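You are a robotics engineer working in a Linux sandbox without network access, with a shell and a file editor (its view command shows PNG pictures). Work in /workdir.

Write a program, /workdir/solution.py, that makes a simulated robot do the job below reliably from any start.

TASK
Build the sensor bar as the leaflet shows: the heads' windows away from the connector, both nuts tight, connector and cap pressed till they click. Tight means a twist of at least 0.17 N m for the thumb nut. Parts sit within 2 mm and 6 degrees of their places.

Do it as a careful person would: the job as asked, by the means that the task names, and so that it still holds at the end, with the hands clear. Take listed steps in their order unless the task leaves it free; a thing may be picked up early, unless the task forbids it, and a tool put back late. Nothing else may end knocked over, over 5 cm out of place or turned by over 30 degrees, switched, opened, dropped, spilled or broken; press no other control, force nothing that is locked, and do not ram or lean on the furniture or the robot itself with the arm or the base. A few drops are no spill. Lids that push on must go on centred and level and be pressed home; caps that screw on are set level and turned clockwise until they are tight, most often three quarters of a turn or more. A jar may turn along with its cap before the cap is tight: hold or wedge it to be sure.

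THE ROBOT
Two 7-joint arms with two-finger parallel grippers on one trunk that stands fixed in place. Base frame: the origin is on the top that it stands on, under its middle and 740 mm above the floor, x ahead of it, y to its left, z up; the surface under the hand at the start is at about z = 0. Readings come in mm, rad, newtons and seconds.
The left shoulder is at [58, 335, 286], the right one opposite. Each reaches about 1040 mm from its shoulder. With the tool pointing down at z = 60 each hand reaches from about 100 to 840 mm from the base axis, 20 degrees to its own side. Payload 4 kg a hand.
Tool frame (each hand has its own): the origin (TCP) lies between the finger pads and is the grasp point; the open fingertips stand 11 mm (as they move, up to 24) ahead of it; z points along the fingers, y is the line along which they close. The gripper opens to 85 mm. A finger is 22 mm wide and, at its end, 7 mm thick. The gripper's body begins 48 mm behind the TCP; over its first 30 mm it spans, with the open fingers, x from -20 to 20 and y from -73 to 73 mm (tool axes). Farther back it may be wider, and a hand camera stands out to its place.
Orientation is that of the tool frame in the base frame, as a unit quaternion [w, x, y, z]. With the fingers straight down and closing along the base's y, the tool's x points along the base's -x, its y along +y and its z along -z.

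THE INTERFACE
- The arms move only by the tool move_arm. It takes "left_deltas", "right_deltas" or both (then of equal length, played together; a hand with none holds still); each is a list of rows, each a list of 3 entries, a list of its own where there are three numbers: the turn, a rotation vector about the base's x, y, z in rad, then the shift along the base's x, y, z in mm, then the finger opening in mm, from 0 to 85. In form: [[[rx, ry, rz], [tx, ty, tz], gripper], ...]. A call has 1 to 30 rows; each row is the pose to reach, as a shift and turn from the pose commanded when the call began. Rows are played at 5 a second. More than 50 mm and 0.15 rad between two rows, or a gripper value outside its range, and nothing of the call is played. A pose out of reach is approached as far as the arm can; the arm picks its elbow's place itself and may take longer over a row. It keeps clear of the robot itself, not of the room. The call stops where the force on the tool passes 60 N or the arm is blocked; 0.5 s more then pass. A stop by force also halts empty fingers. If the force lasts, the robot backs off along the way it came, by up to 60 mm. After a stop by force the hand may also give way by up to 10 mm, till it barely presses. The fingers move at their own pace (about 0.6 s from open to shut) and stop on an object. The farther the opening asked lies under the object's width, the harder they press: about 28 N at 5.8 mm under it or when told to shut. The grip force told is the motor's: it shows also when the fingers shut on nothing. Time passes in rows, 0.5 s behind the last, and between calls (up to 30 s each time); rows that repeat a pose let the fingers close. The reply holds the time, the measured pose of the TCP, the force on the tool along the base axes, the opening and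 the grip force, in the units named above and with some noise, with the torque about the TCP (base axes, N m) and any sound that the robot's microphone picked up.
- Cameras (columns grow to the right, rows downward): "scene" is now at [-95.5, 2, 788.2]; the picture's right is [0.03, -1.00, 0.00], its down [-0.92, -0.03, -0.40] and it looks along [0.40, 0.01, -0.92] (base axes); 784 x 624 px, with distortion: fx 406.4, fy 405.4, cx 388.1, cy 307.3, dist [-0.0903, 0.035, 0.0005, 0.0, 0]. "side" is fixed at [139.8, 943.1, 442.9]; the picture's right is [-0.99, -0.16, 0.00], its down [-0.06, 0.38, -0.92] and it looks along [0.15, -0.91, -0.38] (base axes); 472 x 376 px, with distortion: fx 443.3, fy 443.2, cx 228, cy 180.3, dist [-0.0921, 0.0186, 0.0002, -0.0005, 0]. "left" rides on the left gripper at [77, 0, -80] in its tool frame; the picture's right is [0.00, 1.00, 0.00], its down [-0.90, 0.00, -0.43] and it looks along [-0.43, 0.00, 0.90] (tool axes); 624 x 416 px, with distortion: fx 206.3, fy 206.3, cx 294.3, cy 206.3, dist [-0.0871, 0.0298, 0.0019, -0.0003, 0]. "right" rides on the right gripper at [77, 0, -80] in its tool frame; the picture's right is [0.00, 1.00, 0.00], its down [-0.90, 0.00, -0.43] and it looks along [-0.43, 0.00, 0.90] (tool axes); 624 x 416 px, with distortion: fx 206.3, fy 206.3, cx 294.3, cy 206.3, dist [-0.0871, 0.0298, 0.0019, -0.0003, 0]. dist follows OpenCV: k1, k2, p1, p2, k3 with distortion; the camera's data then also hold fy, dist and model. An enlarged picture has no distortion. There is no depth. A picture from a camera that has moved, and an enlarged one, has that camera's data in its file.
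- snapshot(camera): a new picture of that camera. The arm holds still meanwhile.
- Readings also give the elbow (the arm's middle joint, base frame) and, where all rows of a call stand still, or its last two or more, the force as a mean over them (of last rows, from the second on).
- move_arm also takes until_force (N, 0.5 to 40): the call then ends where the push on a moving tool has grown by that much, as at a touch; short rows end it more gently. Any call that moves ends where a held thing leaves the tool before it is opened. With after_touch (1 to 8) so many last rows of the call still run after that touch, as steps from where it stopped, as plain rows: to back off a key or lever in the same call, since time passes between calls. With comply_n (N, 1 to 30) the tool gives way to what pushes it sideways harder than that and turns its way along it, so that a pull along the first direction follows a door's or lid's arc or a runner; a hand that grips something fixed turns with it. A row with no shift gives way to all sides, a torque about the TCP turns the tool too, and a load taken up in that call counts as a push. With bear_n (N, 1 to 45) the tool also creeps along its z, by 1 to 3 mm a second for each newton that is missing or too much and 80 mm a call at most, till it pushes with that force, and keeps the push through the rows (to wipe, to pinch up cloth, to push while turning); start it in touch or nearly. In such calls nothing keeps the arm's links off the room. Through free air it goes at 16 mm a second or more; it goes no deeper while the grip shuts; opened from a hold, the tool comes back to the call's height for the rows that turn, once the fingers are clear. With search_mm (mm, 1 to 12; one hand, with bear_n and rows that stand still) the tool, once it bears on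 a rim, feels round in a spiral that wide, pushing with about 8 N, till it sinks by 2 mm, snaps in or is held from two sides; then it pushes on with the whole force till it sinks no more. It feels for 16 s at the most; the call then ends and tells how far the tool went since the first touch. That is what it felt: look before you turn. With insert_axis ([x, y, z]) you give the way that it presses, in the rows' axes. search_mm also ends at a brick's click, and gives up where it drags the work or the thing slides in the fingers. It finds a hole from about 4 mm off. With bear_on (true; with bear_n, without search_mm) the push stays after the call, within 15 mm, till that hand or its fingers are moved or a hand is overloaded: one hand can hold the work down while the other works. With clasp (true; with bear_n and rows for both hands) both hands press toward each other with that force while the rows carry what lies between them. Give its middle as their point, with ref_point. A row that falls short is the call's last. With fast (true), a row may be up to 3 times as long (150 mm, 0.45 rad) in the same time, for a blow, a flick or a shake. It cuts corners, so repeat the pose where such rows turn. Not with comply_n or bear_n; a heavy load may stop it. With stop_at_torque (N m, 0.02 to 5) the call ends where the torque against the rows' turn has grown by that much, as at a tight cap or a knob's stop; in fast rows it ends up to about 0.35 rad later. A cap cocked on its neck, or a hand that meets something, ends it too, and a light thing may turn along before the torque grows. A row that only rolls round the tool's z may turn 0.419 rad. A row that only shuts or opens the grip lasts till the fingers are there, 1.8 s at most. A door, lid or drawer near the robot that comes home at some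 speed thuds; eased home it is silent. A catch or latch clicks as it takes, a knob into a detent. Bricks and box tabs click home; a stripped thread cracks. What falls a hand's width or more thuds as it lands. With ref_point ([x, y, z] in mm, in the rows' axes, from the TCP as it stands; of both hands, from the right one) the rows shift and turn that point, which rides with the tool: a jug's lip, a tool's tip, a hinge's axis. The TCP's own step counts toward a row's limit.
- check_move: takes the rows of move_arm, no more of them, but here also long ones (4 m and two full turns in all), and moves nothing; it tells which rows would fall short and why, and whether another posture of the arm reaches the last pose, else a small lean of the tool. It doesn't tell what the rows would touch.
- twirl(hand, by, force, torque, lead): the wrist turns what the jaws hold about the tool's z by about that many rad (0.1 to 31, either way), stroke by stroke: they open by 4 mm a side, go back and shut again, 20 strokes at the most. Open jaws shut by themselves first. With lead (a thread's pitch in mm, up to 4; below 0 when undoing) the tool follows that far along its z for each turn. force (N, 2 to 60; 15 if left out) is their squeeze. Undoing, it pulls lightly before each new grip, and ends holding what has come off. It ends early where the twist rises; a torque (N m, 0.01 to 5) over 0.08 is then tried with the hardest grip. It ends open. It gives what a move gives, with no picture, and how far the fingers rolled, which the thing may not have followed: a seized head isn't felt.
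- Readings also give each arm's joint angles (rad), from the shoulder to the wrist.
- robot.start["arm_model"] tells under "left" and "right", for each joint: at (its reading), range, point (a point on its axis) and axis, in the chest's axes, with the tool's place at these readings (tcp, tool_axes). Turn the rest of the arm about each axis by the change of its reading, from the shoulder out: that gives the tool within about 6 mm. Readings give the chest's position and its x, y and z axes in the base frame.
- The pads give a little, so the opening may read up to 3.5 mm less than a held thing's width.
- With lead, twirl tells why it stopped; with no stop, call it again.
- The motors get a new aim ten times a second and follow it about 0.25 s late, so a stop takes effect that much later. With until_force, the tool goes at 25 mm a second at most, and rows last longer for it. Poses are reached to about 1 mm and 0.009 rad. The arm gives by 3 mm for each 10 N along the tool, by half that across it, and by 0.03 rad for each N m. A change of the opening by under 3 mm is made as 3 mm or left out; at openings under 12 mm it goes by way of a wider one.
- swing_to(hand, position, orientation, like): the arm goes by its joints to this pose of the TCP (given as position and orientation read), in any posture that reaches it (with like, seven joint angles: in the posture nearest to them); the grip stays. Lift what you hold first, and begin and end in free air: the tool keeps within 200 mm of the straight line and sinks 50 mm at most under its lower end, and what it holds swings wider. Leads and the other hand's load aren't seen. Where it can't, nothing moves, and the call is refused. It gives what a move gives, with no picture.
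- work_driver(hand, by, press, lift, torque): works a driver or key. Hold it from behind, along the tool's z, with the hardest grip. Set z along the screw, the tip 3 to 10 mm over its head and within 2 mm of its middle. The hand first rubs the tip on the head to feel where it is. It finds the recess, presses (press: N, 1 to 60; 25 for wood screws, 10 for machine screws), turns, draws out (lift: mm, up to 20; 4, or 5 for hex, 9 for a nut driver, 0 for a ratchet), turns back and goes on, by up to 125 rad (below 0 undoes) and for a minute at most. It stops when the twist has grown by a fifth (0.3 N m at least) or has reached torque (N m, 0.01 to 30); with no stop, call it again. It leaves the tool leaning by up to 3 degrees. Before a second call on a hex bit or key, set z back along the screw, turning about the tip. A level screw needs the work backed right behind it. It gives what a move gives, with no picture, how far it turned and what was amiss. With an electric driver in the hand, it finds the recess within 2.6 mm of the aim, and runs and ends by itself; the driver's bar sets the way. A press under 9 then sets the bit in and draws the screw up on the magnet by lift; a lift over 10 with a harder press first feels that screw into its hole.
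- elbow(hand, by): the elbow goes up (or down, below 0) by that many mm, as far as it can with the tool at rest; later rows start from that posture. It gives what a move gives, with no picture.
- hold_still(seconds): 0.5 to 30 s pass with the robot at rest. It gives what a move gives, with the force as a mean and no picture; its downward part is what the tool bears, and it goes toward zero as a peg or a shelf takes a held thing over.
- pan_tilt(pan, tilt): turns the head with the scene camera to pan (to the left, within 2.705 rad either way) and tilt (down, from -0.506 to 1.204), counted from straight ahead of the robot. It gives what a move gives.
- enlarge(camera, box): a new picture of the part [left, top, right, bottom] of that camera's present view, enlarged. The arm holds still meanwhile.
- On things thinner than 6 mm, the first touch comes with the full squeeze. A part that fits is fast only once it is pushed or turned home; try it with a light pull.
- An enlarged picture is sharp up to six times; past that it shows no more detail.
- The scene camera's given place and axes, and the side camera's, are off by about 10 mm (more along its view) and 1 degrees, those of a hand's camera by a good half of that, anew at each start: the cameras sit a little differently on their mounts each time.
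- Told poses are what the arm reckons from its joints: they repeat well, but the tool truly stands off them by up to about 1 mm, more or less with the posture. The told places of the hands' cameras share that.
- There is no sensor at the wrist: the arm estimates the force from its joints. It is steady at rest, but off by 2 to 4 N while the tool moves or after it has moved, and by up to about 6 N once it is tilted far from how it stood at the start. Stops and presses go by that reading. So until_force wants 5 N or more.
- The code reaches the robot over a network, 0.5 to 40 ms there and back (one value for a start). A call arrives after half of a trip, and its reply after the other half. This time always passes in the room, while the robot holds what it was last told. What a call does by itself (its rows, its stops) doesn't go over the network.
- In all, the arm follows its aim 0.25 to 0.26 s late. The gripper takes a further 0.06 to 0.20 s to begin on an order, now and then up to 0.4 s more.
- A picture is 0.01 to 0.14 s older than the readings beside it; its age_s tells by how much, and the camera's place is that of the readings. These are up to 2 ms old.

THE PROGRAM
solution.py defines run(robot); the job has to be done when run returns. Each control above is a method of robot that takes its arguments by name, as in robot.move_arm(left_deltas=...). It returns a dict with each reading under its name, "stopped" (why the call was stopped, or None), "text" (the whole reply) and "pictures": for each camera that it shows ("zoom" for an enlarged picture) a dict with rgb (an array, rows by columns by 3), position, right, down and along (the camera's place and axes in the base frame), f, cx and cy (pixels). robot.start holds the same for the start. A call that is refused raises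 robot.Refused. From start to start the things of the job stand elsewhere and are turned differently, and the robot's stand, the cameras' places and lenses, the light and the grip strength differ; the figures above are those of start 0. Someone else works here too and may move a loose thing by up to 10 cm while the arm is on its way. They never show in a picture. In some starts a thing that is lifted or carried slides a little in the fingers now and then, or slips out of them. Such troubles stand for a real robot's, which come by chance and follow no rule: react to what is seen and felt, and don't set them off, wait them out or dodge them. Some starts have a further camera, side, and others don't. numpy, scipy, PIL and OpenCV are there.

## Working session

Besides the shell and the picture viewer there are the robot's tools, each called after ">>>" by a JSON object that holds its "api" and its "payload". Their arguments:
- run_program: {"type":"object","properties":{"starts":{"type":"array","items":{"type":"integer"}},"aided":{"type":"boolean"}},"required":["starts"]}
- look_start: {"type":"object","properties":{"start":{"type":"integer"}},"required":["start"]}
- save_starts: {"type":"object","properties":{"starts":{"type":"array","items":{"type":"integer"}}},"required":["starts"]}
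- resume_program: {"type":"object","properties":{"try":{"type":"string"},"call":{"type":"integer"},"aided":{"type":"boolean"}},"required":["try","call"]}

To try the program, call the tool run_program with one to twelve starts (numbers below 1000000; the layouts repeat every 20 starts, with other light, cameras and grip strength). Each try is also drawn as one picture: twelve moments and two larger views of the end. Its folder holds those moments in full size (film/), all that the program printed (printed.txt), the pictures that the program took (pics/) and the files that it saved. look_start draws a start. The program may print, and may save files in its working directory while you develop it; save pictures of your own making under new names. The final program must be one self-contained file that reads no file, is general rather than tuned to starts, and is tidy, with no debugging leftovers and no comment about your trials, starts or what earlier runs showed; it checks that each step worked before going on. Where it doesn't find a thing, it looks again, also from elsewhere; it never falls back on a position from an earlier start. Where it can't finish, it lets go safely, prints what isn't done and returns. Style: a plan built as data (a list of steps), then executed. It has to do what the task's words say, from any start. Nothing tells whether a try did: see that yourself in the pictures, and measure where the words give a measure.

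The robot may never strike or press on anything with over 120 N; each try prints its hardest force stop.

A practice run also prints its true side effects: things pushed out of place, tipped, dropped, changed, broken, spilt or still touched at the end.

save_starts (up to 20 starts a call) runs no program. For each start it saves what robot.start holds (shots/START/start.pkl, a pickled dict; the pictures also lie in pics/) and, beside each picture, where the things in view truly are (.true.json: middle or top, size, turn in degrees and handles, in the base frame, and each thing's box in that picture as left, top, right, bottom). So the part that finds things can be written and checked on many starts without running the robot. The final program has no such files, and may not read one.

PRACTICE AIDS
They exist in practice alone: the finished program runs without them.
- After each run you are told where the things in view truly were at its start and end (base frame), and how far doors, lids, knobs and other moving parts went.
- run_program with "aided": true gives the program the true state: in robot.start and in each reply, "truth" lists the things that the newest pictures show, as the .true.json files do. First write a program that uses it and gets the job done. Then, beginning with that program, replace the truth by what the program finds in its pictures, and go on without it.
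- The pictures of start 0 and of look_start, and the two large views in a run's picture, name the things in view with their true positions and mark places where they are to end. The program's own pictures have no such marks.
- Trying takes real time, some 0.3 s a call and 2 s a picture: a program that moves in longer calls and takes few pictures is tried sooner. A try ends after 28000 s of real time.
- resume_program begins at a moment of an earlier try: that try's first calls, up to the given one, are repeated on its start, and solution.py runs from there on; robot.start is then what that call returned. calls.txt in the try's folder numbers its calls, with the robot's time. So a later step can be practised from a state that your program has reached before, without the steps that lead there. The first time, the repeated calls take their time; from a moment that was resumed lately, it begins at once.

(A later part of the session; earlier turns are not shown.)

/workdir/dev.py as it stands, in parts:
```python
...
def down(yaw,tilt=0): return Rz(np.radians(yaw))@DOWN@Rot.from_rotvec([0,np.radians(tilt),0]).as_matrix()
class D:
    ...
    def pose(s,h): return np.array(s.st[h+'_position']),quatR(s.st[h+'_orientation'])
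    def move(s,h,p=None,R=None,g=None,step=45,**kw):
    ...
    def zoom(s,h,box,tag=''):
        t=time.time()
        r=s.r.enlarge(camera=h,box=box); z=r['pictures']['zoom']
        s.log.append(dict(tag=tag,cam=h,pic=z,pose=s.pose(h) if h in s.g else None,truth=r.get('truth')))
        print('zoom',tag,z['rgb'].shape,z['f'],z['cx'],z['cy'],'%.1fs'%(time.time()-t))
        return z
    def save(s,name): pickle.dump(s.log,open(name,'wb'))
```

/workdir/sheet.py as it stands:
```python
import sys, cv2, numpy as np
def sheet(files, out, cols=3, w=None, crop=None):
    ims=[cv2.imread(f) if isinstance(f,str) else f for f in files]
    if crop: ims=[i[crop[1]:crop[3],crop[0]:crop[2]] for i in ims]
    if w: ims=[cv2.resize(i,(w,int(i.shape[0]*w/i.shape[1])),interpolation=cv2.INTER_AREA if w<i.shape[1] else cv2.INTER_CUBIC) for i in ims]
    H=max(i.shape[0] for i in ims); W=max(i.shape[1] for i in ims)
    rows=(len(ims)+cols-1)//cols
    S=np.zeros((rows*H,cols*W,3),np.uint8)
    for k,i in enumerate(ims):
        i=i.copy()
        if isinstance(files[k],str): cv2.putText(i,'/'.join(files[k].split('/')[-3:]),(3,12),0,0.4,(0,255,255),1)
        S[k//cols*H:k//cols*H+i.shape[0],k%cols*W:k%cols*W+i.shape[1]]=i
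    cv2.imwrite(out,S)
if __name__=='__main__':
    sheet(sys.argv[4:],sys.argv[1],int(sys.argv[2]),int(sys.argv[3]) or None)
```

>>> {"api": "run_program", "payload": {"starts": [0], "aided": true}}

```text
start 0: the program ran to its end; ended at 11 s after 12 calls; force stops 0; side effects: none; picture: runs/004_start0/film.png
truly, at the start (base frame, mm): circuit board middle [286.0, 346.0, 17.0], turned -65.0 degrees; light baffle middle [516.0, 384.0, 12.0], turned -63.0 degrees; cover plate middle [212.0, 317.0, 16.0], turned -65.0 degrees; sensor head middle [195.0, -126.0, 24.0], turned -103.0 degrees; red lens middle [459.0, -377.0, 8.0], turned -130.0 degrees; sensor head middle [184.0, -174.0, 24.0], turned -103.0 degrees; green lens middle [176.0, -27.0, 8.0], turned 98.0 degrees; sensor head middle [172.0, -223.0, 24.0], turned -103.0 degrees; yellow lens middle [466.0, -155.0, 8.0], turned 59.0 degrees; sensor head middle [161.0, -272.0, 24.0], turned -103.0 degrees; purple lens middle [437.0, -4.0, 8.0], turned -10.0 degrees; thumb nut middle [209.0, 19.0, 7.0], turned -9.0 degrees; thumb nut middle [423.0, -73.0, 7.0], turned 135.0 degrees; round connector middle [110.0, -402.0, 10.0], turned 4.0 degrees; connector cap middle [367.0, -49.0, 7.0], turned 179.0 degrees; leaflet middle [611.0, -48.0, 133.0], turned -94.0 degrees
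truly, at the end (base frame, mm): circuit board middle [286.0, 346.0, 17.0], turned -65.0 degrees; light baffle middle [516.0, 384.0, 12.0], turned -63.0 degrees; cover plate middle [212.0, 317.0, 16.0], turned -65.0 degrees; sensor head middle [195.0, -126.0, 24.0], turned -103.0 degrees; red lens middle [459.0, -377.0, 8.0], turned -130.0 degrees; sensor head middle [184.0, -174.0, 24.0], turned -103.0 degrees; green lens middle [176.0, -27.0, 8.0], turned 98.0 degrees; sensor head middle [172.0, -223.0, 24.0], turned -103.0 degrees; yellow lens middle [466.0, -155.0, 8.0], turned 59.0 degrees; sensor head middle [161.0, -272.0, 24.0], turned -103.0 degrees; purple lens middle [437.0, -4.0, 8.0], turned -10.0 degrees; thumb nut middle [209.0, 19.0, 7.0], turned -9.0 degrees; thumb nut middle [423.0, -73.0, 7.0], turned 135.0 degrees; round connector middle [110.0, -402.0, 10.0], turned 4.0 degrees; connector cap middle [367.0, -49.0, 7.0], turned 179.0 degrees; bar base middle [315.0, 50.0, 34.0], turned -90.0 degrees
rad about the base axes)', 'right hand would fall short': 'row 1 (row 1: joint 4 at its end (1 is at the shoulder); short by 248.0 mm and 0.0 rad; no clear posture reaches the last pose from here; it does with the tool turned by [0.367, 0.367, 0.0] rad about the base axes)', 'truth': [{'name': 'circuit board', 'centre': [286.0, 346.0, 17.0], 'size': [214.0, 40.0, 10.0], 'yaw': -65.0, 'tilt': 0, 'foot_top_z': [12.0, 22.0]}, {'name': 'light baffle', 'centre': [516.0, 384.0, 12.0], 'size': [184.0, 40.0, 24.0], 'yaw': -63.0, 'tilt': 0, 'foot_top_z': [0.0, 24.0]}, {'name': 'cover plate', 'centre': [212.0, 317.0, 16.0], 'size': [184.0, 40.0, 8.0], 'yaw': -65.0, 'tilt': 0, 'foot_top_z': [12.0, 20.0]}, {'name': 'sensor head', 'centre': [195.0, -126.0, 24.0], 'size':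 [21.0, 13.0, 10.0], 'yaw': -103.0, 'tilt': 0, 'foot_top_z': [19.0, 29.0]}, {'name': 'red lens', 'centre': [459.0, -377.0, 8.0], 'size': [16.0, 16.0, 16.0], 'yaw': -130.0, 'tilt': 0, 'foot_top_z': [0.0, 16.0]}, {'name': 'sensor head', 'centre': [184.0, -174.0, 24.0], 'size': [21.0, 13.0, 10.0], 'yaw': -103.0, 'tilt': 0, 'foot_top_z': [19.0, 29.0]}, {'name': 'green lens', 'centre': [176.0, -27.0, 8.0], 'size': [16.0, 16.0, 16.0], 'yaw': 98.0, 'tilt': 0, 'foot_top_z': [0.0, 16.0]}, {'name': 'sensor head', 'centre': [172.0, -223.0, 24.0], 'size': [21.0, 13.0, 10.0], 'yaw': -103.0, 'tilt': 0, 'foot_top_z': [19.0, 29.0]}, {'name': 'yellow lens', 'centre': [466.0, -155.0, 8.0], 'size': [16.0, 16.0, 16.0], 'yaw': 59.0, 'tilt': 0, 'foot_top_z': [0.0, 16.0]}, {'name': 'sensor head', 'centre': [161.0, -272.0, 24.0], 'size': [21.0, 13.0, 10.0], 'yaw': -103.0, 'tilt': 0, 'foot_top_z': [19.0, 29.0]}, {'name': 'purple lens', 'centre': [437.0, -4.0, 8.0], 'size': [16.0, 16.0, 16.0], 'yaw': -10.0, 'tilt': 0, 'foot_top_z': [0.0, 16.0]}, {'name': 'thumb nut', 'centre': [209.0, 19.0, 7.0], 'size': [24.0, 24.0, 14.0], 'yaw': -9.0, 'tilt': 0, 'foot_top_z': [0.0, 14.0]}, {'name': 'thumb nut', 'centre': [423.0, -73.0, 7.0], 'size': [24.0, 24.0, 14.0], 'yaw': 135.0, 'tilt': 0, 'foot_top_z': [0.0, 14.0]}, {'name': 'round connector', 'centre': [110.0, -402.0, 10.0], 'size': [19.0, 19.0, 28.0], 'yaw': 4.0, 'tilt': 90, 'foot_top_z': [0.0, 19.0]}, {'name': 'connector cap', 'centre': [367.0, -49.0, 7.0], 'size': [17.0, 17.0, 14.0], 'yaw': 179.0, 'tilt': 0, 'foot_top_z': [0.0, 14.0]}, {'name': 'bar base', 'centre': [315.0, 50.0, 34.0], 'size': [222.0, 44.0, 51.0], 'yaw': -90.0, 'tilt': 0, 'foot_top_z': [9.0, 60.0]}], 'pictures': {}}
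```

```bash
cd /workdir; R=$(ls -d runs/* | tail -1); cut -c1-600 $R/printed.txt; ls $R $R/pics; cat $R/calls.txt
```

```text
move right [315. -50. 150.] -> [314.2, -50.2, 149.7] ang err [0.   0.11 0.  ] None F [-0.9, 0.4, 1.1] op 85.1 q [0.145, 0.581, -0.995, 1.948, 0.606, 0.946, 1.702] pics [] 0.6s
clock: 2.2
left_position: [490.9, 232.8, 268.5]
left_orientation: [-0.001, 0.001, 1.0, 0.0]
left_force: [0.1, 0.0, 0.0]
left_moment: [0.0, 0.01, -0.01]
left_opening: 85.1
left_grasp_force: 0.1
left_joint angles: [-0.333, 0.483, -0.852, 1.531, 0.37, 1.299, 2.581]
left_elbow: [238.2, 400.0, 661.0]
right_position: [314.2, -50.2, 149.7]
right_orientation: [0.001, 0.0, 1.0, 0.0]
right_force: [-0.9, 0.4, 1.1]
right_moment: [-0.19, -0.09, -0.08]
right_opening: 85.1
right_grasp_force: 0.1
right_joint angles: [0.145, 0.581, -0.995, 1.948, 0.606, 0.946, 1.702]
right_elbow: [285.1, -305.0, 639.9]
right joints allow a turn about the tool's z of: [6.283, -1.92]
chest position: [-0.0, 0.1, 285.8]
chest axes: [[1.0, 0.0, 0.0], [0.0, 1.0, 0.0], [0.0, 0.0, 1.0]]
head pan, tilt: [0.031, 1.164]
dict_keys(['stopped', 'text', 'clock', 'left_position', 'left_orientation', 'left_force', 'left_moment', 'left_opening', 'left_grasp_force', 'left_joint angles', 'left_elbow', 'right_position', 'right_orientation', 'right_force', 'right_moment', 'right_opening', 'right_grasp_force', 'right_joint angles', 'right_elbow', "right joints allow a turn about the tool's z of", 'chest position', 'chest axes', 'head pan, tilt', 'truth', 'pictures'])
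zoom a (414, 624, 3) 192.7 298.4 206.4 0.6s
zoom a (414, 624, 3) 384.3 187.7 292.2 0.5s
move right [315.  50. 110.] -> [315.7, 49.9, 109.7] ang err [ 0.32 -0.   -0.16] None F [0.3, 0.5, -0.5] op 85.1 q [0.316, 0.962, -1.211, 1.724, 0.974, 1.194, 2.908] pics [] 0.8s
zoom b (414, 624, 3) 192.7 298.4 206.4 0.9s
zoom b (414, 624, 3) 309.6 302.5 300.0 0.5s
move right [315.  50. 110.] -> [315.3, 50.6, 110.9] ang err [0.34 0.   0.34] None F [0.2, 1.1, -0.5] op 85.1 q [0.447, 0.77, -0.873, 1.726, 0.695, 0.988, 1.548] pics [] 0.8s
zoom b (414, 624, 3) 300.9 302.9 249.1 0.5s
move right [315.  50. 110.] -> [314.8, 50.3, 109.9] ang err [ 0.24  0.08 -0.32] None F [-1.5, 0.8, -0.1] op 85.1 q [0.679, 0.639, -0.459, 1.738, 0.365, 0.853, 0.271] pics [] 0.8s
zoom b (414, 624, 3) 309.6 302.5 300.0 0.8s
dict_keys(['stopped', 'text', 'taken', 'truth', 'pictures']) 0.6898484230041504
{'stopped': None, 'text': 'right hand would fall short: row 1 (row 1: joint 4 at its end (1 is at the shoulder); short by 248.0 mm and 0.0 rad; no clear posture reaches the last pose from here; it does with the tool turned by [0.367, 0.367, 0.0] rad about the base axes)', 'right hand would fall short': 'row 1 (row 1: joint 4 at its end (1 is at the shoulder); short by 248.0 mm and 0.0 rad; no clear posture reaches the last pose from here; it does with the tool turned by [0.367, 0.367, 0.0] rad about the base axes)', 'truth': [{'name': 'circuit board', 'centre': [286.0, 346.0, 17.0], 'size': [2
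runs/004_start0:
calls.txt
film
film.png
log1.pkl
pics
printed.txt
solution.py

runs/004_start0/pics:
000_left.json
000_left.png
000_right.json
000_right.png
000_scene.json
000_scene.png
000_side.json
000_side.png
002_zoom.json
002_zoom.png
003_zoom.json
003_zoom.png
006_zoom.json
006_zoom.png
007_zoom.json
007_zoom.png
009_zoom.json
009_zoom.png
012_zoom.json
012_zoom.png
013_right.json
013_right.png
1 2.2 s move_arm
2 2.2 s enlarge
3 2.3 s enlarge
4 5.2 s move_arm
5 5.2 s enlarge
6 5.2 s enlarge
7 8.2 s move_arm
8 8.2 s enlarge
9 11.1 s move_arm
10 11.2 s enlarge
11 11.2 s snapshot
12 11.2 s check_move
```

```bash
cd /workdir; python3 sheet.py v/a.png 3 0 runs/004_start0/pics/*zoom.png
```

```text
(no output)
```

View /workdir/v/a.png

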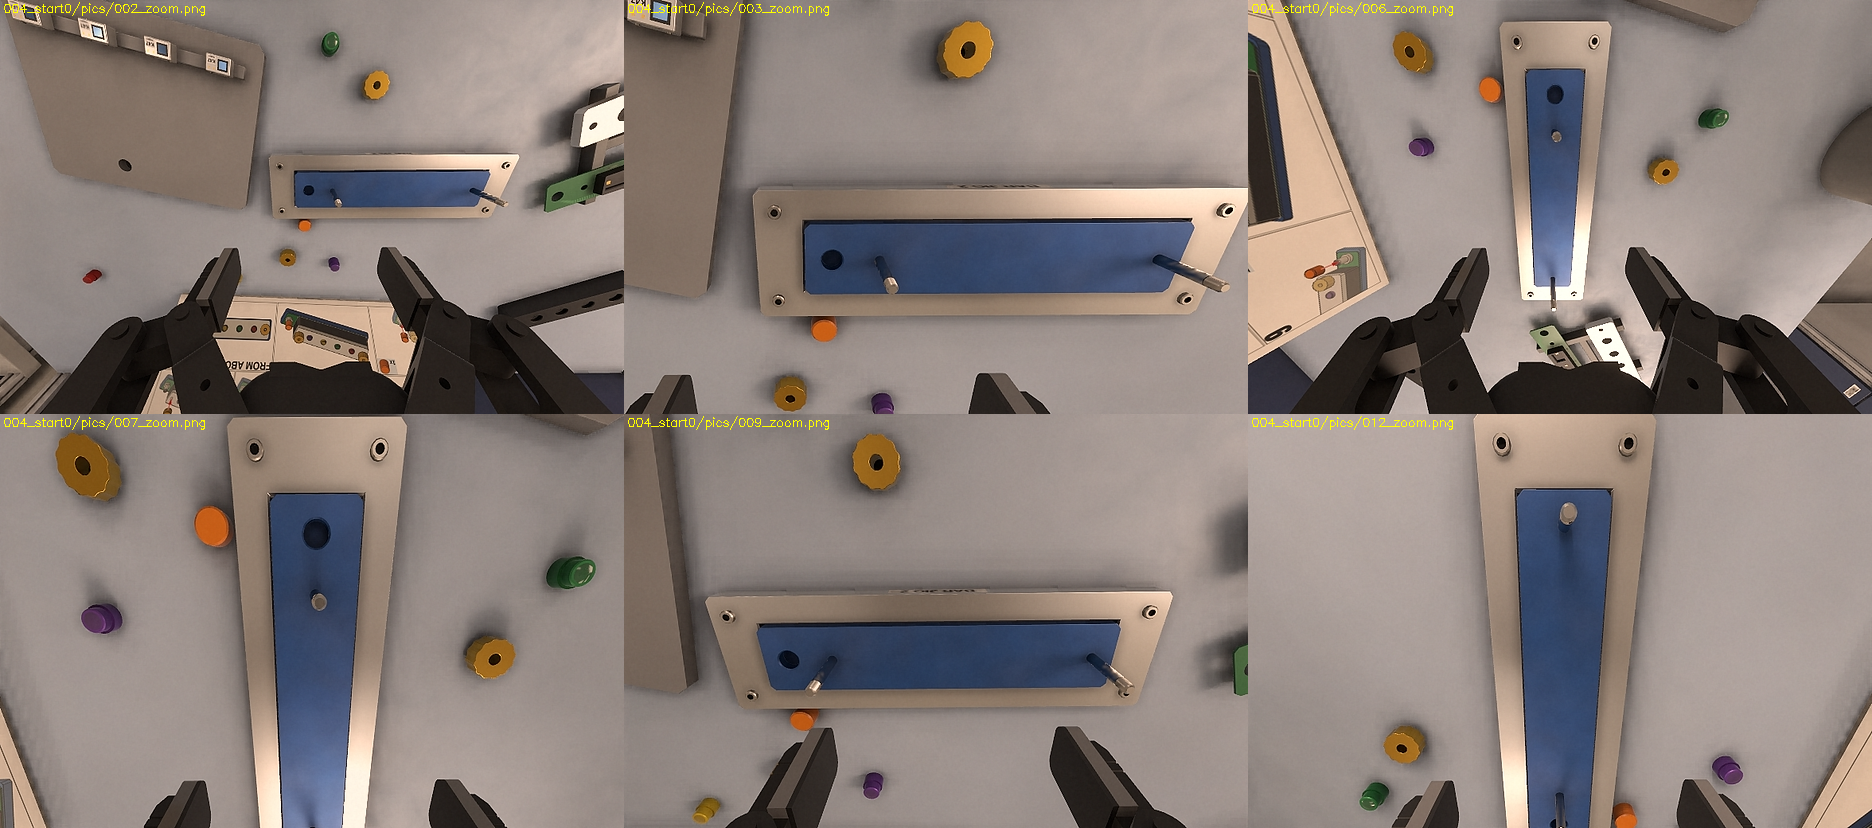

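View /workdir/runs/004_start0/film.png

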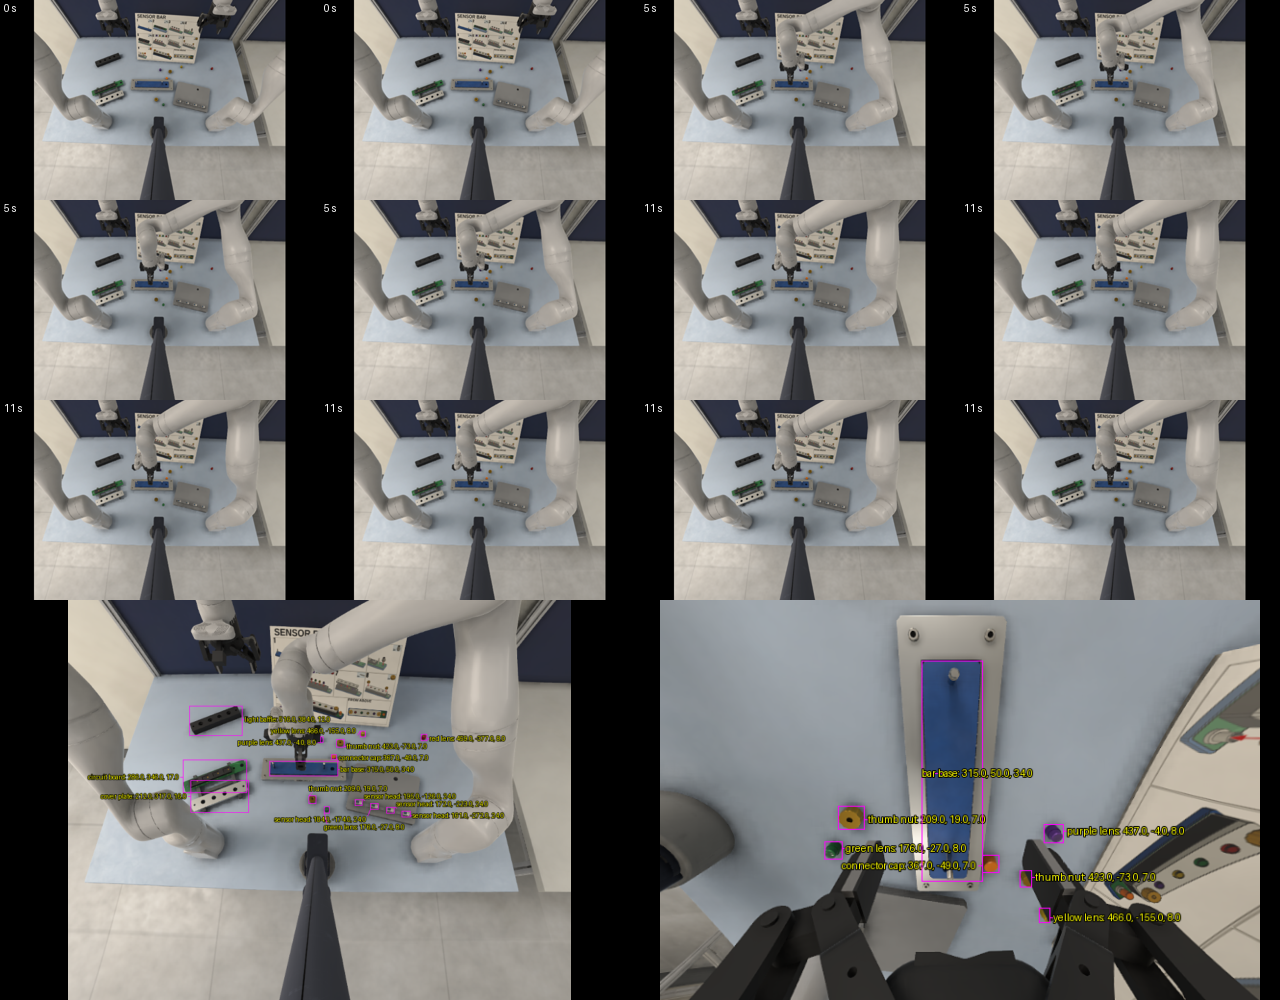

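```bash
cd /workdir; cat >> dev.py <<'EOF'
def project(pic,P):
    d=np.atleast_2d(P)-pic['position']; z=d@pic['along']
    return np.stack([pic['cx']+pic['f']*(d@pic['right'])/z,pic['cy']+pic.get('fy',pic['f'])*(d@pic['down'])/z],-1)
def look(d,h,P,tag='',pad=8):
    p,R=d.pose(h)
    cam=dict(position=p+R@[77,0,-80],right=R@[0,1,0],down=R@[-.903,0,-.429],along=R@[-.429,0,.903],f=206.3,cx=294.3,cy=206.3)
    uv=project(cam,np.array(P,float)); n=(uv-[294.3,206.3])/206.3; r2=(n**2).sum(1,keepdims=True)
    uv=n*(1-.0871*r2+.0298*r2*r2)*206.3+[294.3,206.3]
    lo=np.clip(uv.min(0)-pad,0,[600,400]); hi=np.clip(uv.max(0)+pad,20,[624,416])
    return d.zoom(h,[int(lo[0]),int(lo[1]),int(hi[0]),int(hi[1])],tag)
def cube(c,rx,ry=None,z0=0,z1=20):
    ry=rx if ry is None else ry
    return [[c[0]+a*rx,c[1]+b*ry,z] for a in(-1,1) for b in(-1,1) for z in(z0,z1)]
def truth(d,name): return [t for t in d.st['truth'] if t['name']==name]
EOF
cat > solution.py <<'EOF'
import sys; sys.path.insert(0,'/workdir')
from dev import *
def run(robot):
    d=D(robot)
    def at(h,p,R):
        d.move(h,p,R); d.move(h,p,R)
    for h,sg in (('right',1),('left',-1)):
        d.move(h,[315,50,200],down(0))
        for p,yaw,tilt in (([345,50,110],0,0),([315,50,110],45*sg,0),([315,50,110],90*sg,0),([315,50,170],90*sg,0),([315,50,170],0,0),([315,50,170],-90*sg,0),([315,50,110],-90*sg,0),([315,50,110],-45*sg,0),([315,50,110],0,25)):
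            at(h,p,down(yaw,tilt)); look(d,h,cube([315,50],45,145,10,25),'jig')
        for y in (-30,135):
            for p,yaw,tilt in (([360,y,95],0,0),([315,y,95],0,0),([300,y,75],0,-20)):
                at(h,p,down(yaw,tilt)); look(d,h,cube([315,y],45,45,10,60),'jigend')
        if h=='right':
            for p in ([205,-126,70],[255,-126,70]):
                at(h,p,down(-13)); look(d,h,cube([195,-126],15,15,15,30),'head')
            d.move(h,[300,-126,150])
            for p in ([423,-73,45],[490,-73,70]):
                at(h,p,down(0)); look(d,h,cube([423,-73],15,15,0,16),'nut');look(d,h,cube([437,-4],12,12,0,16),'lens');look(d,h,cube([367,-49],12,12,0,16),'cap')
            d.move(h,[400,-73,200]); d.move(h,[400,-400,200])
            at(h,[260,-420,120],down(0)); look(d,h,cube([110,-402],25,25,0,20),'conn')
            d.move(h,[400,-400,250])
        else:
            d.move(h,[300,100,200])
            for c,yaw,tag in (([286,346],-65,'board'),([212,317],-65,'cover'),([516,384],-63,'baffle')):
                u=np.array([np.cos(np.radians(yaw)),np.sin(np.radians(yaw))]); v=np.array([-u[1],u[0]])
                for s in (-70,0,70):
                    for off in (70,10):
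                        q=np.array(c)+u*s
                        at(h,[*(q+v*off),75],down(yaw+90)); look(d,h,cube(q,40,50,10,25),tag)
    d.save('log.pkl')
EOF
```

```text
(no output)
```

>>> {"api": "run_program", "payload": {"starts": [0]}}

```text
start 0: the program ran to its end; ended at 132 s after 170 calls; force stops 0; side effects: none; picture: runs/005_start0/film.png
truly, at the start (base frame, mm): circuit board middle [286.0, 346.0, 17.0], turned -65.0 degrees; light baffle middle [516.0, 384.0, 12.0], turned -63.0 degrees; cover plate middle [212.0, 317.0, 16.0], turned -65.0 degrees; sensor head middle [195.0, -126.0, 24.0], turned -103.0 degrees; red lens middle [459.0, -377.0, 8.0], turned -130.0 degrees; sensor head middle [184.0, -174.0, 24.0], turned -103.0 degrees; green lens middle [176.0, -27.0, 8.0], turned 98.0 degrees; sensor head middle [172.0, -223.0, 24.0], turned -103.0 degrees; yellow lens middle [466.0, -155.0, 8.0], turned 59.0 degrees; sensor head middle [161.0, -272.0, 24.0], turned -103.0 degrees; purple lens middle [437.0, -4.0, 8.0], turned -10.0 degrees; thumb nut middle [209.0, 19.0, 7.0], turned -9.0 degrees; thumb nut middle [423.0, -73.0, 7.0], turned 135.0 degrees; round connector middle [110.0, -402.0, 10.0], turned 4.0 degrees; connector cap middle [367.0, -49.0, 7.0], turned 179.0 degrees; leaflet middle [611.0, -48.0, 133.0], turned -94.0 degrees
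truly, at the end (base frame, mm): circuit board middle [286.0, 346.0, 17.0], turned -65.0 degrees; light baffle middle [516.0, 384.0, 12.0], turned -63.0 degrees; cover plate middle [212.0, 317.0, 16.0], turned -65.0 degrees; sensor head middle [195.0, -126.0, 24.0], turned -103.0 degrees; red lens middle [459.0, -377.0, 8.0], turned -130.0 degrees; sensor head middle [184.0, -174.0, 24.0], turned -103.0 degrees; green lens middle [176.0, -27.0, 8.0], turned 98.0 degrees; sensor head middle [172.0, -223.0, 24.0], turned -103.0 degrees; yellow lens middle [466.0, -155.0, 8.0], turned 59.0 degrees; sensor head middle [161.0, -272.0, 24.0], turned -103.0 degrees; purple lens middle [437.0, -4.0, 8.0], turned -10.0 degrees; thumb nut middle [209.0, 19.0, 7.0], turned -9.0 degrees; thumb nut middle [423.0, -73.0, 7.0], turned 135.0 degrees; round connector middle [110.0, -402.0, 10.0], turned 4.0 degrees; connector cap middle [367.0, -49.0, 7.0], turned 179.0 degrees; plate rest middle [248.0, 334.0, 6.0], turned -65.0 degrees
, 624, 3) 487.6 301.1 249.7 0.5s
move left [546.6 478.1  75. ] -> [547.1, 477.9, 75.3] ang err [-0.06 -0.25  0.18] None F [-2.8, -2.3, 2.0] op 85.1 q [-0.922, 1.227, -1.384, 1.566, 1.22, 1.4, 2.093] pics [] 0.8s
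move left [546.6 478.1  75. ] -> [546.1, 477.7, 75.6] ang err [-0.22  0.42  0.07] None F [-1.9, -0.6, 1.3] op 85.1 q [-0.929, 1.223, -1.386, 1.583, 1.227, 1.388, 2.082] pics [] 0.2s
zoom baffle (414, 624, 3) 365.1 304.7 392.8 0.5s
move left [493.1 450.9  75. ] -> [493.2, 451.6, 74.9] ang err [ 0.11  0.03 -0.41] None F [0.4, -0.1, 0.8] op 85.1 q [-0.984, 1.185, -1.407, 1.787, 1.218, 1.339, 1.936] pics [] 0.3s
move left [493.1 450.9  75. ] -> [493.0, 450.3, 74.6] ang err [ 0.16 -0.2   0.07] None F [-1.0, -0.3, 0.8] op 85.1 q [-0.983, 1.187, -1.408, 1.785, 1.216, 1.34, 1.944] pics [] 0.2s
zoom baffle (414, 624, 3) 498.0 303.5 223.6 0.9s
move left [578.4 415.8  75. ] -> [578.3, 415.5, 74.4] ang err [-0.11 -0.03  0.18] None F [-1.4, -2.0, 1.0] op 85.1 q [-0.764, 1.23, -1.365, 1.506, 1.213, 1.401, 2.0] pics [] 0.4s
move left [578.4 415.8  75. ] -> [578.8, 415.9, 75.7] ang err [-0.05  0.22  0.18] None F [-2.4, -2.6, 2.5] op 85.1 q [-0.768, 1.229, -1.365, 1.508, 1.215, 1.398, 2.0] pics [] 0.2s
zoom baffle (414, 624, 3) 366.7 304.7 394.4 0.5s
move left [524.9 388.5  75. ] -> [524.7, 389.3, 75.2] ang err [-0.3   0.28 -0.41] None F [-1.7, -0.5, 2.0] op 85.1 q [-0.812, 1.189, -1.391, 1.726, 1.218, 1.346, 1.824] pics [] 0.3s
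move left [524.9 388.5  75. ] -> [524.6, 388.0, 74.9] ang err [ 0.41 -0.25  0.18] None F [-2.2, -0.6, 2.4] op 85.1 q [-0.812, 1.194, -1.393, 1.714, 1.208, 1.353, 1.845] pics [] 0.3s
zoom baffle (414, 624, 3) 498.0 302.3 223.6 0.5s
move left [610.1 353.4  75. ] -> [610.5, 353.9, 74.8] ang err [-0.06 -0.25  0.18] None F [-0.3, -0.6, 2.4] op 85.1 q [-0.602, 1.246, -1.347, 1.395, 1.206, 1.422, 1.943] pics [] 0.4s
move left [610.1 353.4  75. ] -> [610.4, 353.8, 74.7] ang err [-0.11 -0.03  0.07] None F [-0.4, -0.9, 2.7] op 85.1 q [-0.604, 1.244, -1.347, 1.401, 1.208, 1.417, 1.939] pics [] 0.2s
zoom baffle (414, 624, 3) 365.1 305.6 392.8 0.5s
move left [556.7 326.2  75. ] -> [555.6, 325.6, 75.7] ang err [ 0.14  0.39 -0.54] None F [0.1, -0.5, -0.5] op 85.1 q [-0.642, 1.197, -1.367, 1.628, 1.206, 1.354, 1.752] pics [] 0.3s
move left [556.7 326.2  75. ] -> [557.8, 326.0, 74.5] ang err [ 0.3  -0.28  0.07] None F [1.4, 0.8, -0.9] op 85.1 q [-0.635, 1.204, -1.365, 1.607, 1.197, 1.365, 1.777] pics [] 0.2s
zoom baffle (414, 624, 3) 494.4 301.0 227.4 0.9s
```

```bash
cd /workdir; R=$(ls -d runs/* | tail -1); grep move $R/printed.txt | cut -c1-200 | awk 'NR<14 || NR>85'; ls $R/pics/*zoom.png | wc -l
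```

```text
move right [315.  50. 200.] -> [315.3, 49.8, 200.7] ang err [-0.11  0.    0.  ] None F [-0.6, -0.5, -0.9] op 85.1 q [0.384, 0.653, -0.977, 1.611, 0.574, 1.19, 1.655] pics [] 0.8s
move right [345.  50. 110.] -> [345.3, 50.0, 108.8] ang err [ 0.23 -0.11  0.  ] None F [-0.5, 1.1, -0.3] op 85.1 q [0.41, 0.803, -0.867, 1.669, 0.702, 1.016, 1.623] pics [] 0.3s
move right [345.  50. 110.] -> [344.3, 49.8, 110.3] ang err [0.11 0.   0.  ] None F [0.2, 0.9, -1.2] op 85.1 q [0.41, 0.798, -0.869, 1.672, 0.7, 1.014, 1.62] pics [] 0.4s
move right [315.  50. 110.] -> [314.6, 50.1, 110.4] ang err [-0.15  0.06 -0.03] None F [-0.3, 0.7, -0.4] op 85.1 q [0.358, 0.866, -1.068, 1.735, 0.857, 1.08, 2.21] pics [] 0.5s
move right [315.  50. 110.] -> [315.7, 50.3, 109.2] ang err [-0.15  0.06  0.08] None F [-0.5, 0.6, -0.5] op 85.1 q [0.358, 0.869, -1.065, 1.733, 0.859, 1.079, 2.208] pics [] 0.2s
move right [315.  50. 110.] -> [314.6, 49.8, 110.5] ang err [ 0.08 -0.24 -0.  ] None F [-1.8, -0.7, -0.7] op 85.1 q [0.309, 0.965, -1.222, 1.728, 0.977, 1.196, 2.902] pics [] 0.5s
move right [315.  50. 110.] -> [314.5, 50.0, 110.4] ang err [ 0.    0.32 -0.  ] None F [-1.6, -0.6, -0.8] op 85.1 q [0.312, 0.962, -1.218, 1.733, 0.983, 1.192, 2.894] pics [] 0.2s
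move right [315.  50. 170.] -> [315.4, 50.1, 170.1] ang err [ 0.08 -0.24  0.08] None F [-0.5, 0.9, -1.2] op 85.1 q [0.284, 0.885, -1.293, 1.649, 0.878, 1.307, 2.972] pics [] 0.3s
move right [315.  50. 170.] -> [315.0, 50.2, 169.5] ang err [ 0.08  0.24 -0.  ] None F [-0.3, 0.5, -1.6] op 85.1 q [0.288, 0.883, -1.292, 1.655, 0.883, 1.306, 2.965] pics [] 0.2s
move right [315.  50. 170.] -> [314.7, 50.3, 170.0] ang err [-0.34  0.11 -0.11] None F [-0.8, -0.9, 0.3] op 85.1 q [0.407, 0.681, -0.932, 1.663, 0.602, 1.105, 1.632] pics [] 0.7s
move right [315.  50. 170.] -> [314.8, 49.0, 170.0] ang err [ 0.23  0.11 -0.23] None F [-0.6, -0.6, 0.7] op 85.1 q [0.41, 0.682, -0.93, 1.658, 0.602, 1.115, 1.634] pics [] 0.2s
move right [315.  50. 170.] -> [315.7, 50.8, 170.0] ang err [-0.24  0.08  0.4 ] None F [-0.3, 1.0, -0.5] op 85.1 q [0.637, 0.55, -0.513, 1.667, 0.309, 1.002, 0.311] pics [] 0.8s
move right [315.  50. 170.] -> [314.8, 49.4, 170.0] ang err [-0.24  0.08 -0.16] None F [-0.3, 0.8, -0.1] op 85.1 q [0.634, 0.548, -0.517, 1.672, 0.309, 1.0, 0.316] pics [] 0.2s
move left [379.  312.1  75. ] -> [378.8, 311.6, 74.2] ang err [-0.06 -0.25 -0.07] None F [-0.9, -0.8, -2.2] op 85.1 q [-0.532, 0.602, -0.808, 2.217, 0.764, 0.632, 1.866] pics [] 0.4s
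move left [379.  312.1  75. ] -> [378.7, 312.7, 75.5] ang err [-0.1   0.45 -0.07] None F [-0.5, -4.0, -0.1] op 85.1 q [-0.538, 0.59, -0.806, 2.227, 0.771, 0.618, 1.861] pics [] 0.2s
move left [324.6 286.8  75. ] -> [324.2, 286.8, 75.3] ang err [ 0.47 -0.01  0.4 ] None F [-0.2, -2.0, 1.9] op 85.1 q [-0.461, 0.517, -0.806, 2.375, 0.777, 0.522, 1.73] pics [] 0.3s
move left [324.6 286.8  75. ] -> [325.6, 286.7, 74.9] ang err [-0.09 -0.14 -0.07] None F [-0.9, -1.4, 0.8] op 85.1 q [-0.447, 0.517, -0.799, 2.37, 0.777, 0.529, 1.716] pics [] 0.3s
move left [245.9 410.   75. ] -> [269.6, 373.5, 74.7] ang err [ 0.14 -0.09 -0.07] None F [-0.3, -1.4, 0.7] op 85.1 q [-1.018, 0.583, -1.107, 2.527, 1.051, 0.6, 1.728] pics [] 0.6s
move left [245.9 410.   75. ] -> [265.1, 382.4, 75.4] ang err [-0.22 -0.05 -0.18] None F [-0.6, -1.1, 0.8] op 85.1 q [-1.161, 0.92, -1.504, 2.534, 1.208, 1.019, 1.456] pics [] 0.6s
move left [191.5 384.7  75. ] -> [262.8, 382.9, 76.2] ang err [-0.24 -0.52 -0.18] None F [-0.8, 0.1, 1.0] op 85.1 q [-1.164, 0.92, -1.506, 2.531, 1.196, 1.025, 1.468] pics [] 0.2s
move left [191.5 384.7  75. ] -> [261.8, 383.0, 76.2] ang err [-0.24 -0.52 -0.18] None F [-1.6, -0.7, 1.8] op 85.1 q [-1.168, 0.918, -1.506, 2.534, 1.196, 1.021, 1.466] pics [] 0.2s
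move left [275.4 346.6  75. ] -> [275.5, 347.2, 76.0] ang err [ 0.1  -0.45 -0.18] None F [-0.7, 1.5, -0.7] op 85.1 q [-0.995, 0.895, -1.471, 2.513, 1.187, 0.988, 1.339] pics [] 0.2s
move left [275.4 346.6  75. ] -> [275.5, 346.1, 74.9] ang err [0.22 0.05 0.29] None F [-1.5, 0.8, 1.8] op 85.1 q [-0.993, 0.895, -1.471, 2.522, 1.204, 0.979, 1.328] pics [] 0.2s
move left [221.1 321.2  75. ] -> [273.0, 345.0, 75.0] ang err [0.22 0.05 0.29] None F [-0.4, -0.7, 0.3] op 85.1 q [-0.99, 0.923, -1.499, 2.529, 1.21, 1.012, 1.3] pics [] 0.2s
move left [221.1 321.2  75. ] -> [272.0, 344.1, 75.3] ang err [0.22 0.05 0.29] None F [-1.8, -2.2, -0.1] op 85.1 q [-0.988, 0.918, -1.503, 2.532, 1.208, 1.011, 1.293] pics [] 0.2s
move left [305.  283.1  75. ] -> [305.0, 283.1, 75.4] ang err [-0.11 -0.02 -0.18] None F [0.5, -1.5, 0.2] op 85.1 q [-0.702, 0.908, -1.421, 2.421, 1.182, 1.002, 1.152] pics [] 0.3s
move left [305.  283.1  75. ] -> [304.7, 282.9, 74.9] ang err [ 0.02 -0.11 -0.07] None F [-0.1, -0.9, 0.4] op 85.1 q [-0.705, 0.909, -1.421, 2.424, 1.185, 0.998, 1.15] pics [] 0.2s
move left [250.6 257.8  75. ] -> [259.4, 260.6, 75.2] ang err [-0.01 -0.47  0.04] None F [0.2, 0.0, 2.7] op 85.1 q [-0.583, 0.92, -1.499, 2.529, 1.199, 1.012, 0.895] pics [] 0.4s
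move left [250.6 257.8  75. ] -> [258.5, 260.2, 75.3] ang err [-0.01 -0.47  0.04] None F [-0.3, -0.8, 0.7] op 85.1 q [-0.579, 0.916, -1.499, 2.531, 1.197, 1.011, 0.892] pics [] 0.3s
move left [546.6 478.1  75. ] -> [547.1, 477.9, 75.3] ang err [-0.06 -0.25  0.18] None F [-2.8, -2.3, 2.0] op 85.1 q [-0.922, 1.227, -1.384, 1.566, 1.22, 1.4, 2.093] pics [] 0.8s
move left [546.6 478.1  75. ] -> [546.1, 477.7, 75.6] ang err [-0.22  0.42  0.07] None F [-1.9, -0.6, 1.3] op 85.1 q [-0.929, 1.223, -1.386, 1.583, 1.227, 1.388, 2.082] pics [] 0.2s
move left [493.1 450.9  75. ] -> [493.2, 451.6, 74.9] ang err [ 0.11  0.03 -0.41] None F [0.4, -0.1, 0.8] op 85.1 q [-0.984, 1.185, -1.407, 1.787, 1.218, 1.339, 1.936] pics [] 0.3s
move left [493.1 450.9  75. ] -> [493.0, 450.3, 74.6] ang err [ 0.16 -0.2   0.07] None F [-1.0, -0.3, 0.8] op 85.1 q [-0.983, 1.187, -1.408, 1.785, 1.216, 1.34, 1.944] pics [] 0.2s
move left [578.4 415.8  75. ] -> [578.3, 415.5, 74.4] ang err [-0.11 -0.03  0.18] None F [-1.4, -2.0, 1.0] op 85.1 q [-0.764, 1.23, -1.365, 1.506, 1.213, 1.401, 2.0] pics [] 0.4s
move left [578.4 415.8  75. ] -> [578.8, 415.9, 75.7] ang err [-0.05  0.22  0.18] None F [-2.4, -2.6, 2.5] op 85.1 q [-0.768, 1.229, -1.365, 1.508, 1.215, 1.398, 2.0] pics [] 0.2s
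move left [524.9 388.5  75. ] -> [524.7, 389.3, 75.2] ang err [-0.3   0.28 -0.41] None F [-1.7, -0.5, 2.0] op 85.1 q [-0.812, 1.189, -1.391, 1.726, 1.218, 1.346, 1.824] pics [] 0.3s
move left [524.9 388.5  75. ] -> [524.6, 388.0, 74.9] ang err [ 0.41 -0.25  0.18] None F [-2.2, -0.6, 2.4] op 85.1 q [-0.812, 1.194, -1.393, 1.714, 1.208, 1.353, 1.845] pics [] 0.3s
move left [610.1 353.4  75. ] -> [610.5, 353.9, 74.8] ang err [-0.06 -0.25  0.18] None F [-0.3, -0.6, 2.4] op 85.1 q [-0.602, 1.246, -1.347, 1.395, 1.206, 1.422, 1.943] pics [] 0.4s
move left [610.1 353.4  75. ] -> [610.4, 353.8, 74.7] ang err [-0.11 -0.03  0.07] None F [-0.4, -0.9, 2.7] op 85.1 q [-0.604, 1.244, -1.347, 1.401, 1.208, 1.417, 1.939] pics [] 0.2s
move left [556.7 326.2  75. ] -> [555.6, 325.6, 75.7] ang err [ 0.14  0.39 -0.54] None F [0.1, -0.5, -0.5] op 85.1 q [-0.642, 1.197, -1.367, 1.628, 1.206, 1.354, 1.752] pics [] 0.3s
move left [556.7 326.2  75. ] -> [557.8, 326.0, 74.5] ang err [ 0.3  -0.28  0.07] None F [1.4, 0.8, -0.9] op 85.1 q [-0.635, 1.204, -1.365, 1.607, 1.197, 1.365, 1.777] pics [] 0.2s
57
```

```bash
cd /workdir; python3 - <<'EOF'
import pickle,cv2
from sheet import sheet
L=pickle.load(open('runs/005_start0/log.pkl','rb'))
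ims=lambda f:[l['pic']['rgb'][...,::-1] for l in L if f(l)]
sheet(ims(lambda l:l['cam']=='right' and l['tag'] in('jigend','head','conn')),'v/a.png',3)
sheet(ims(lambda l:l['tag'] in('nut','lens','cap')),'v/b.png',3)
sheet(ims(lambda l:l['tag'] in('board',))+ims(lambda l:l['tag'] in('cover',))[4:]+ims(lambda l:l['tag'] in('baffle',))[:4],'v/c.png',3)
EOF
```

```text
(no output)
```

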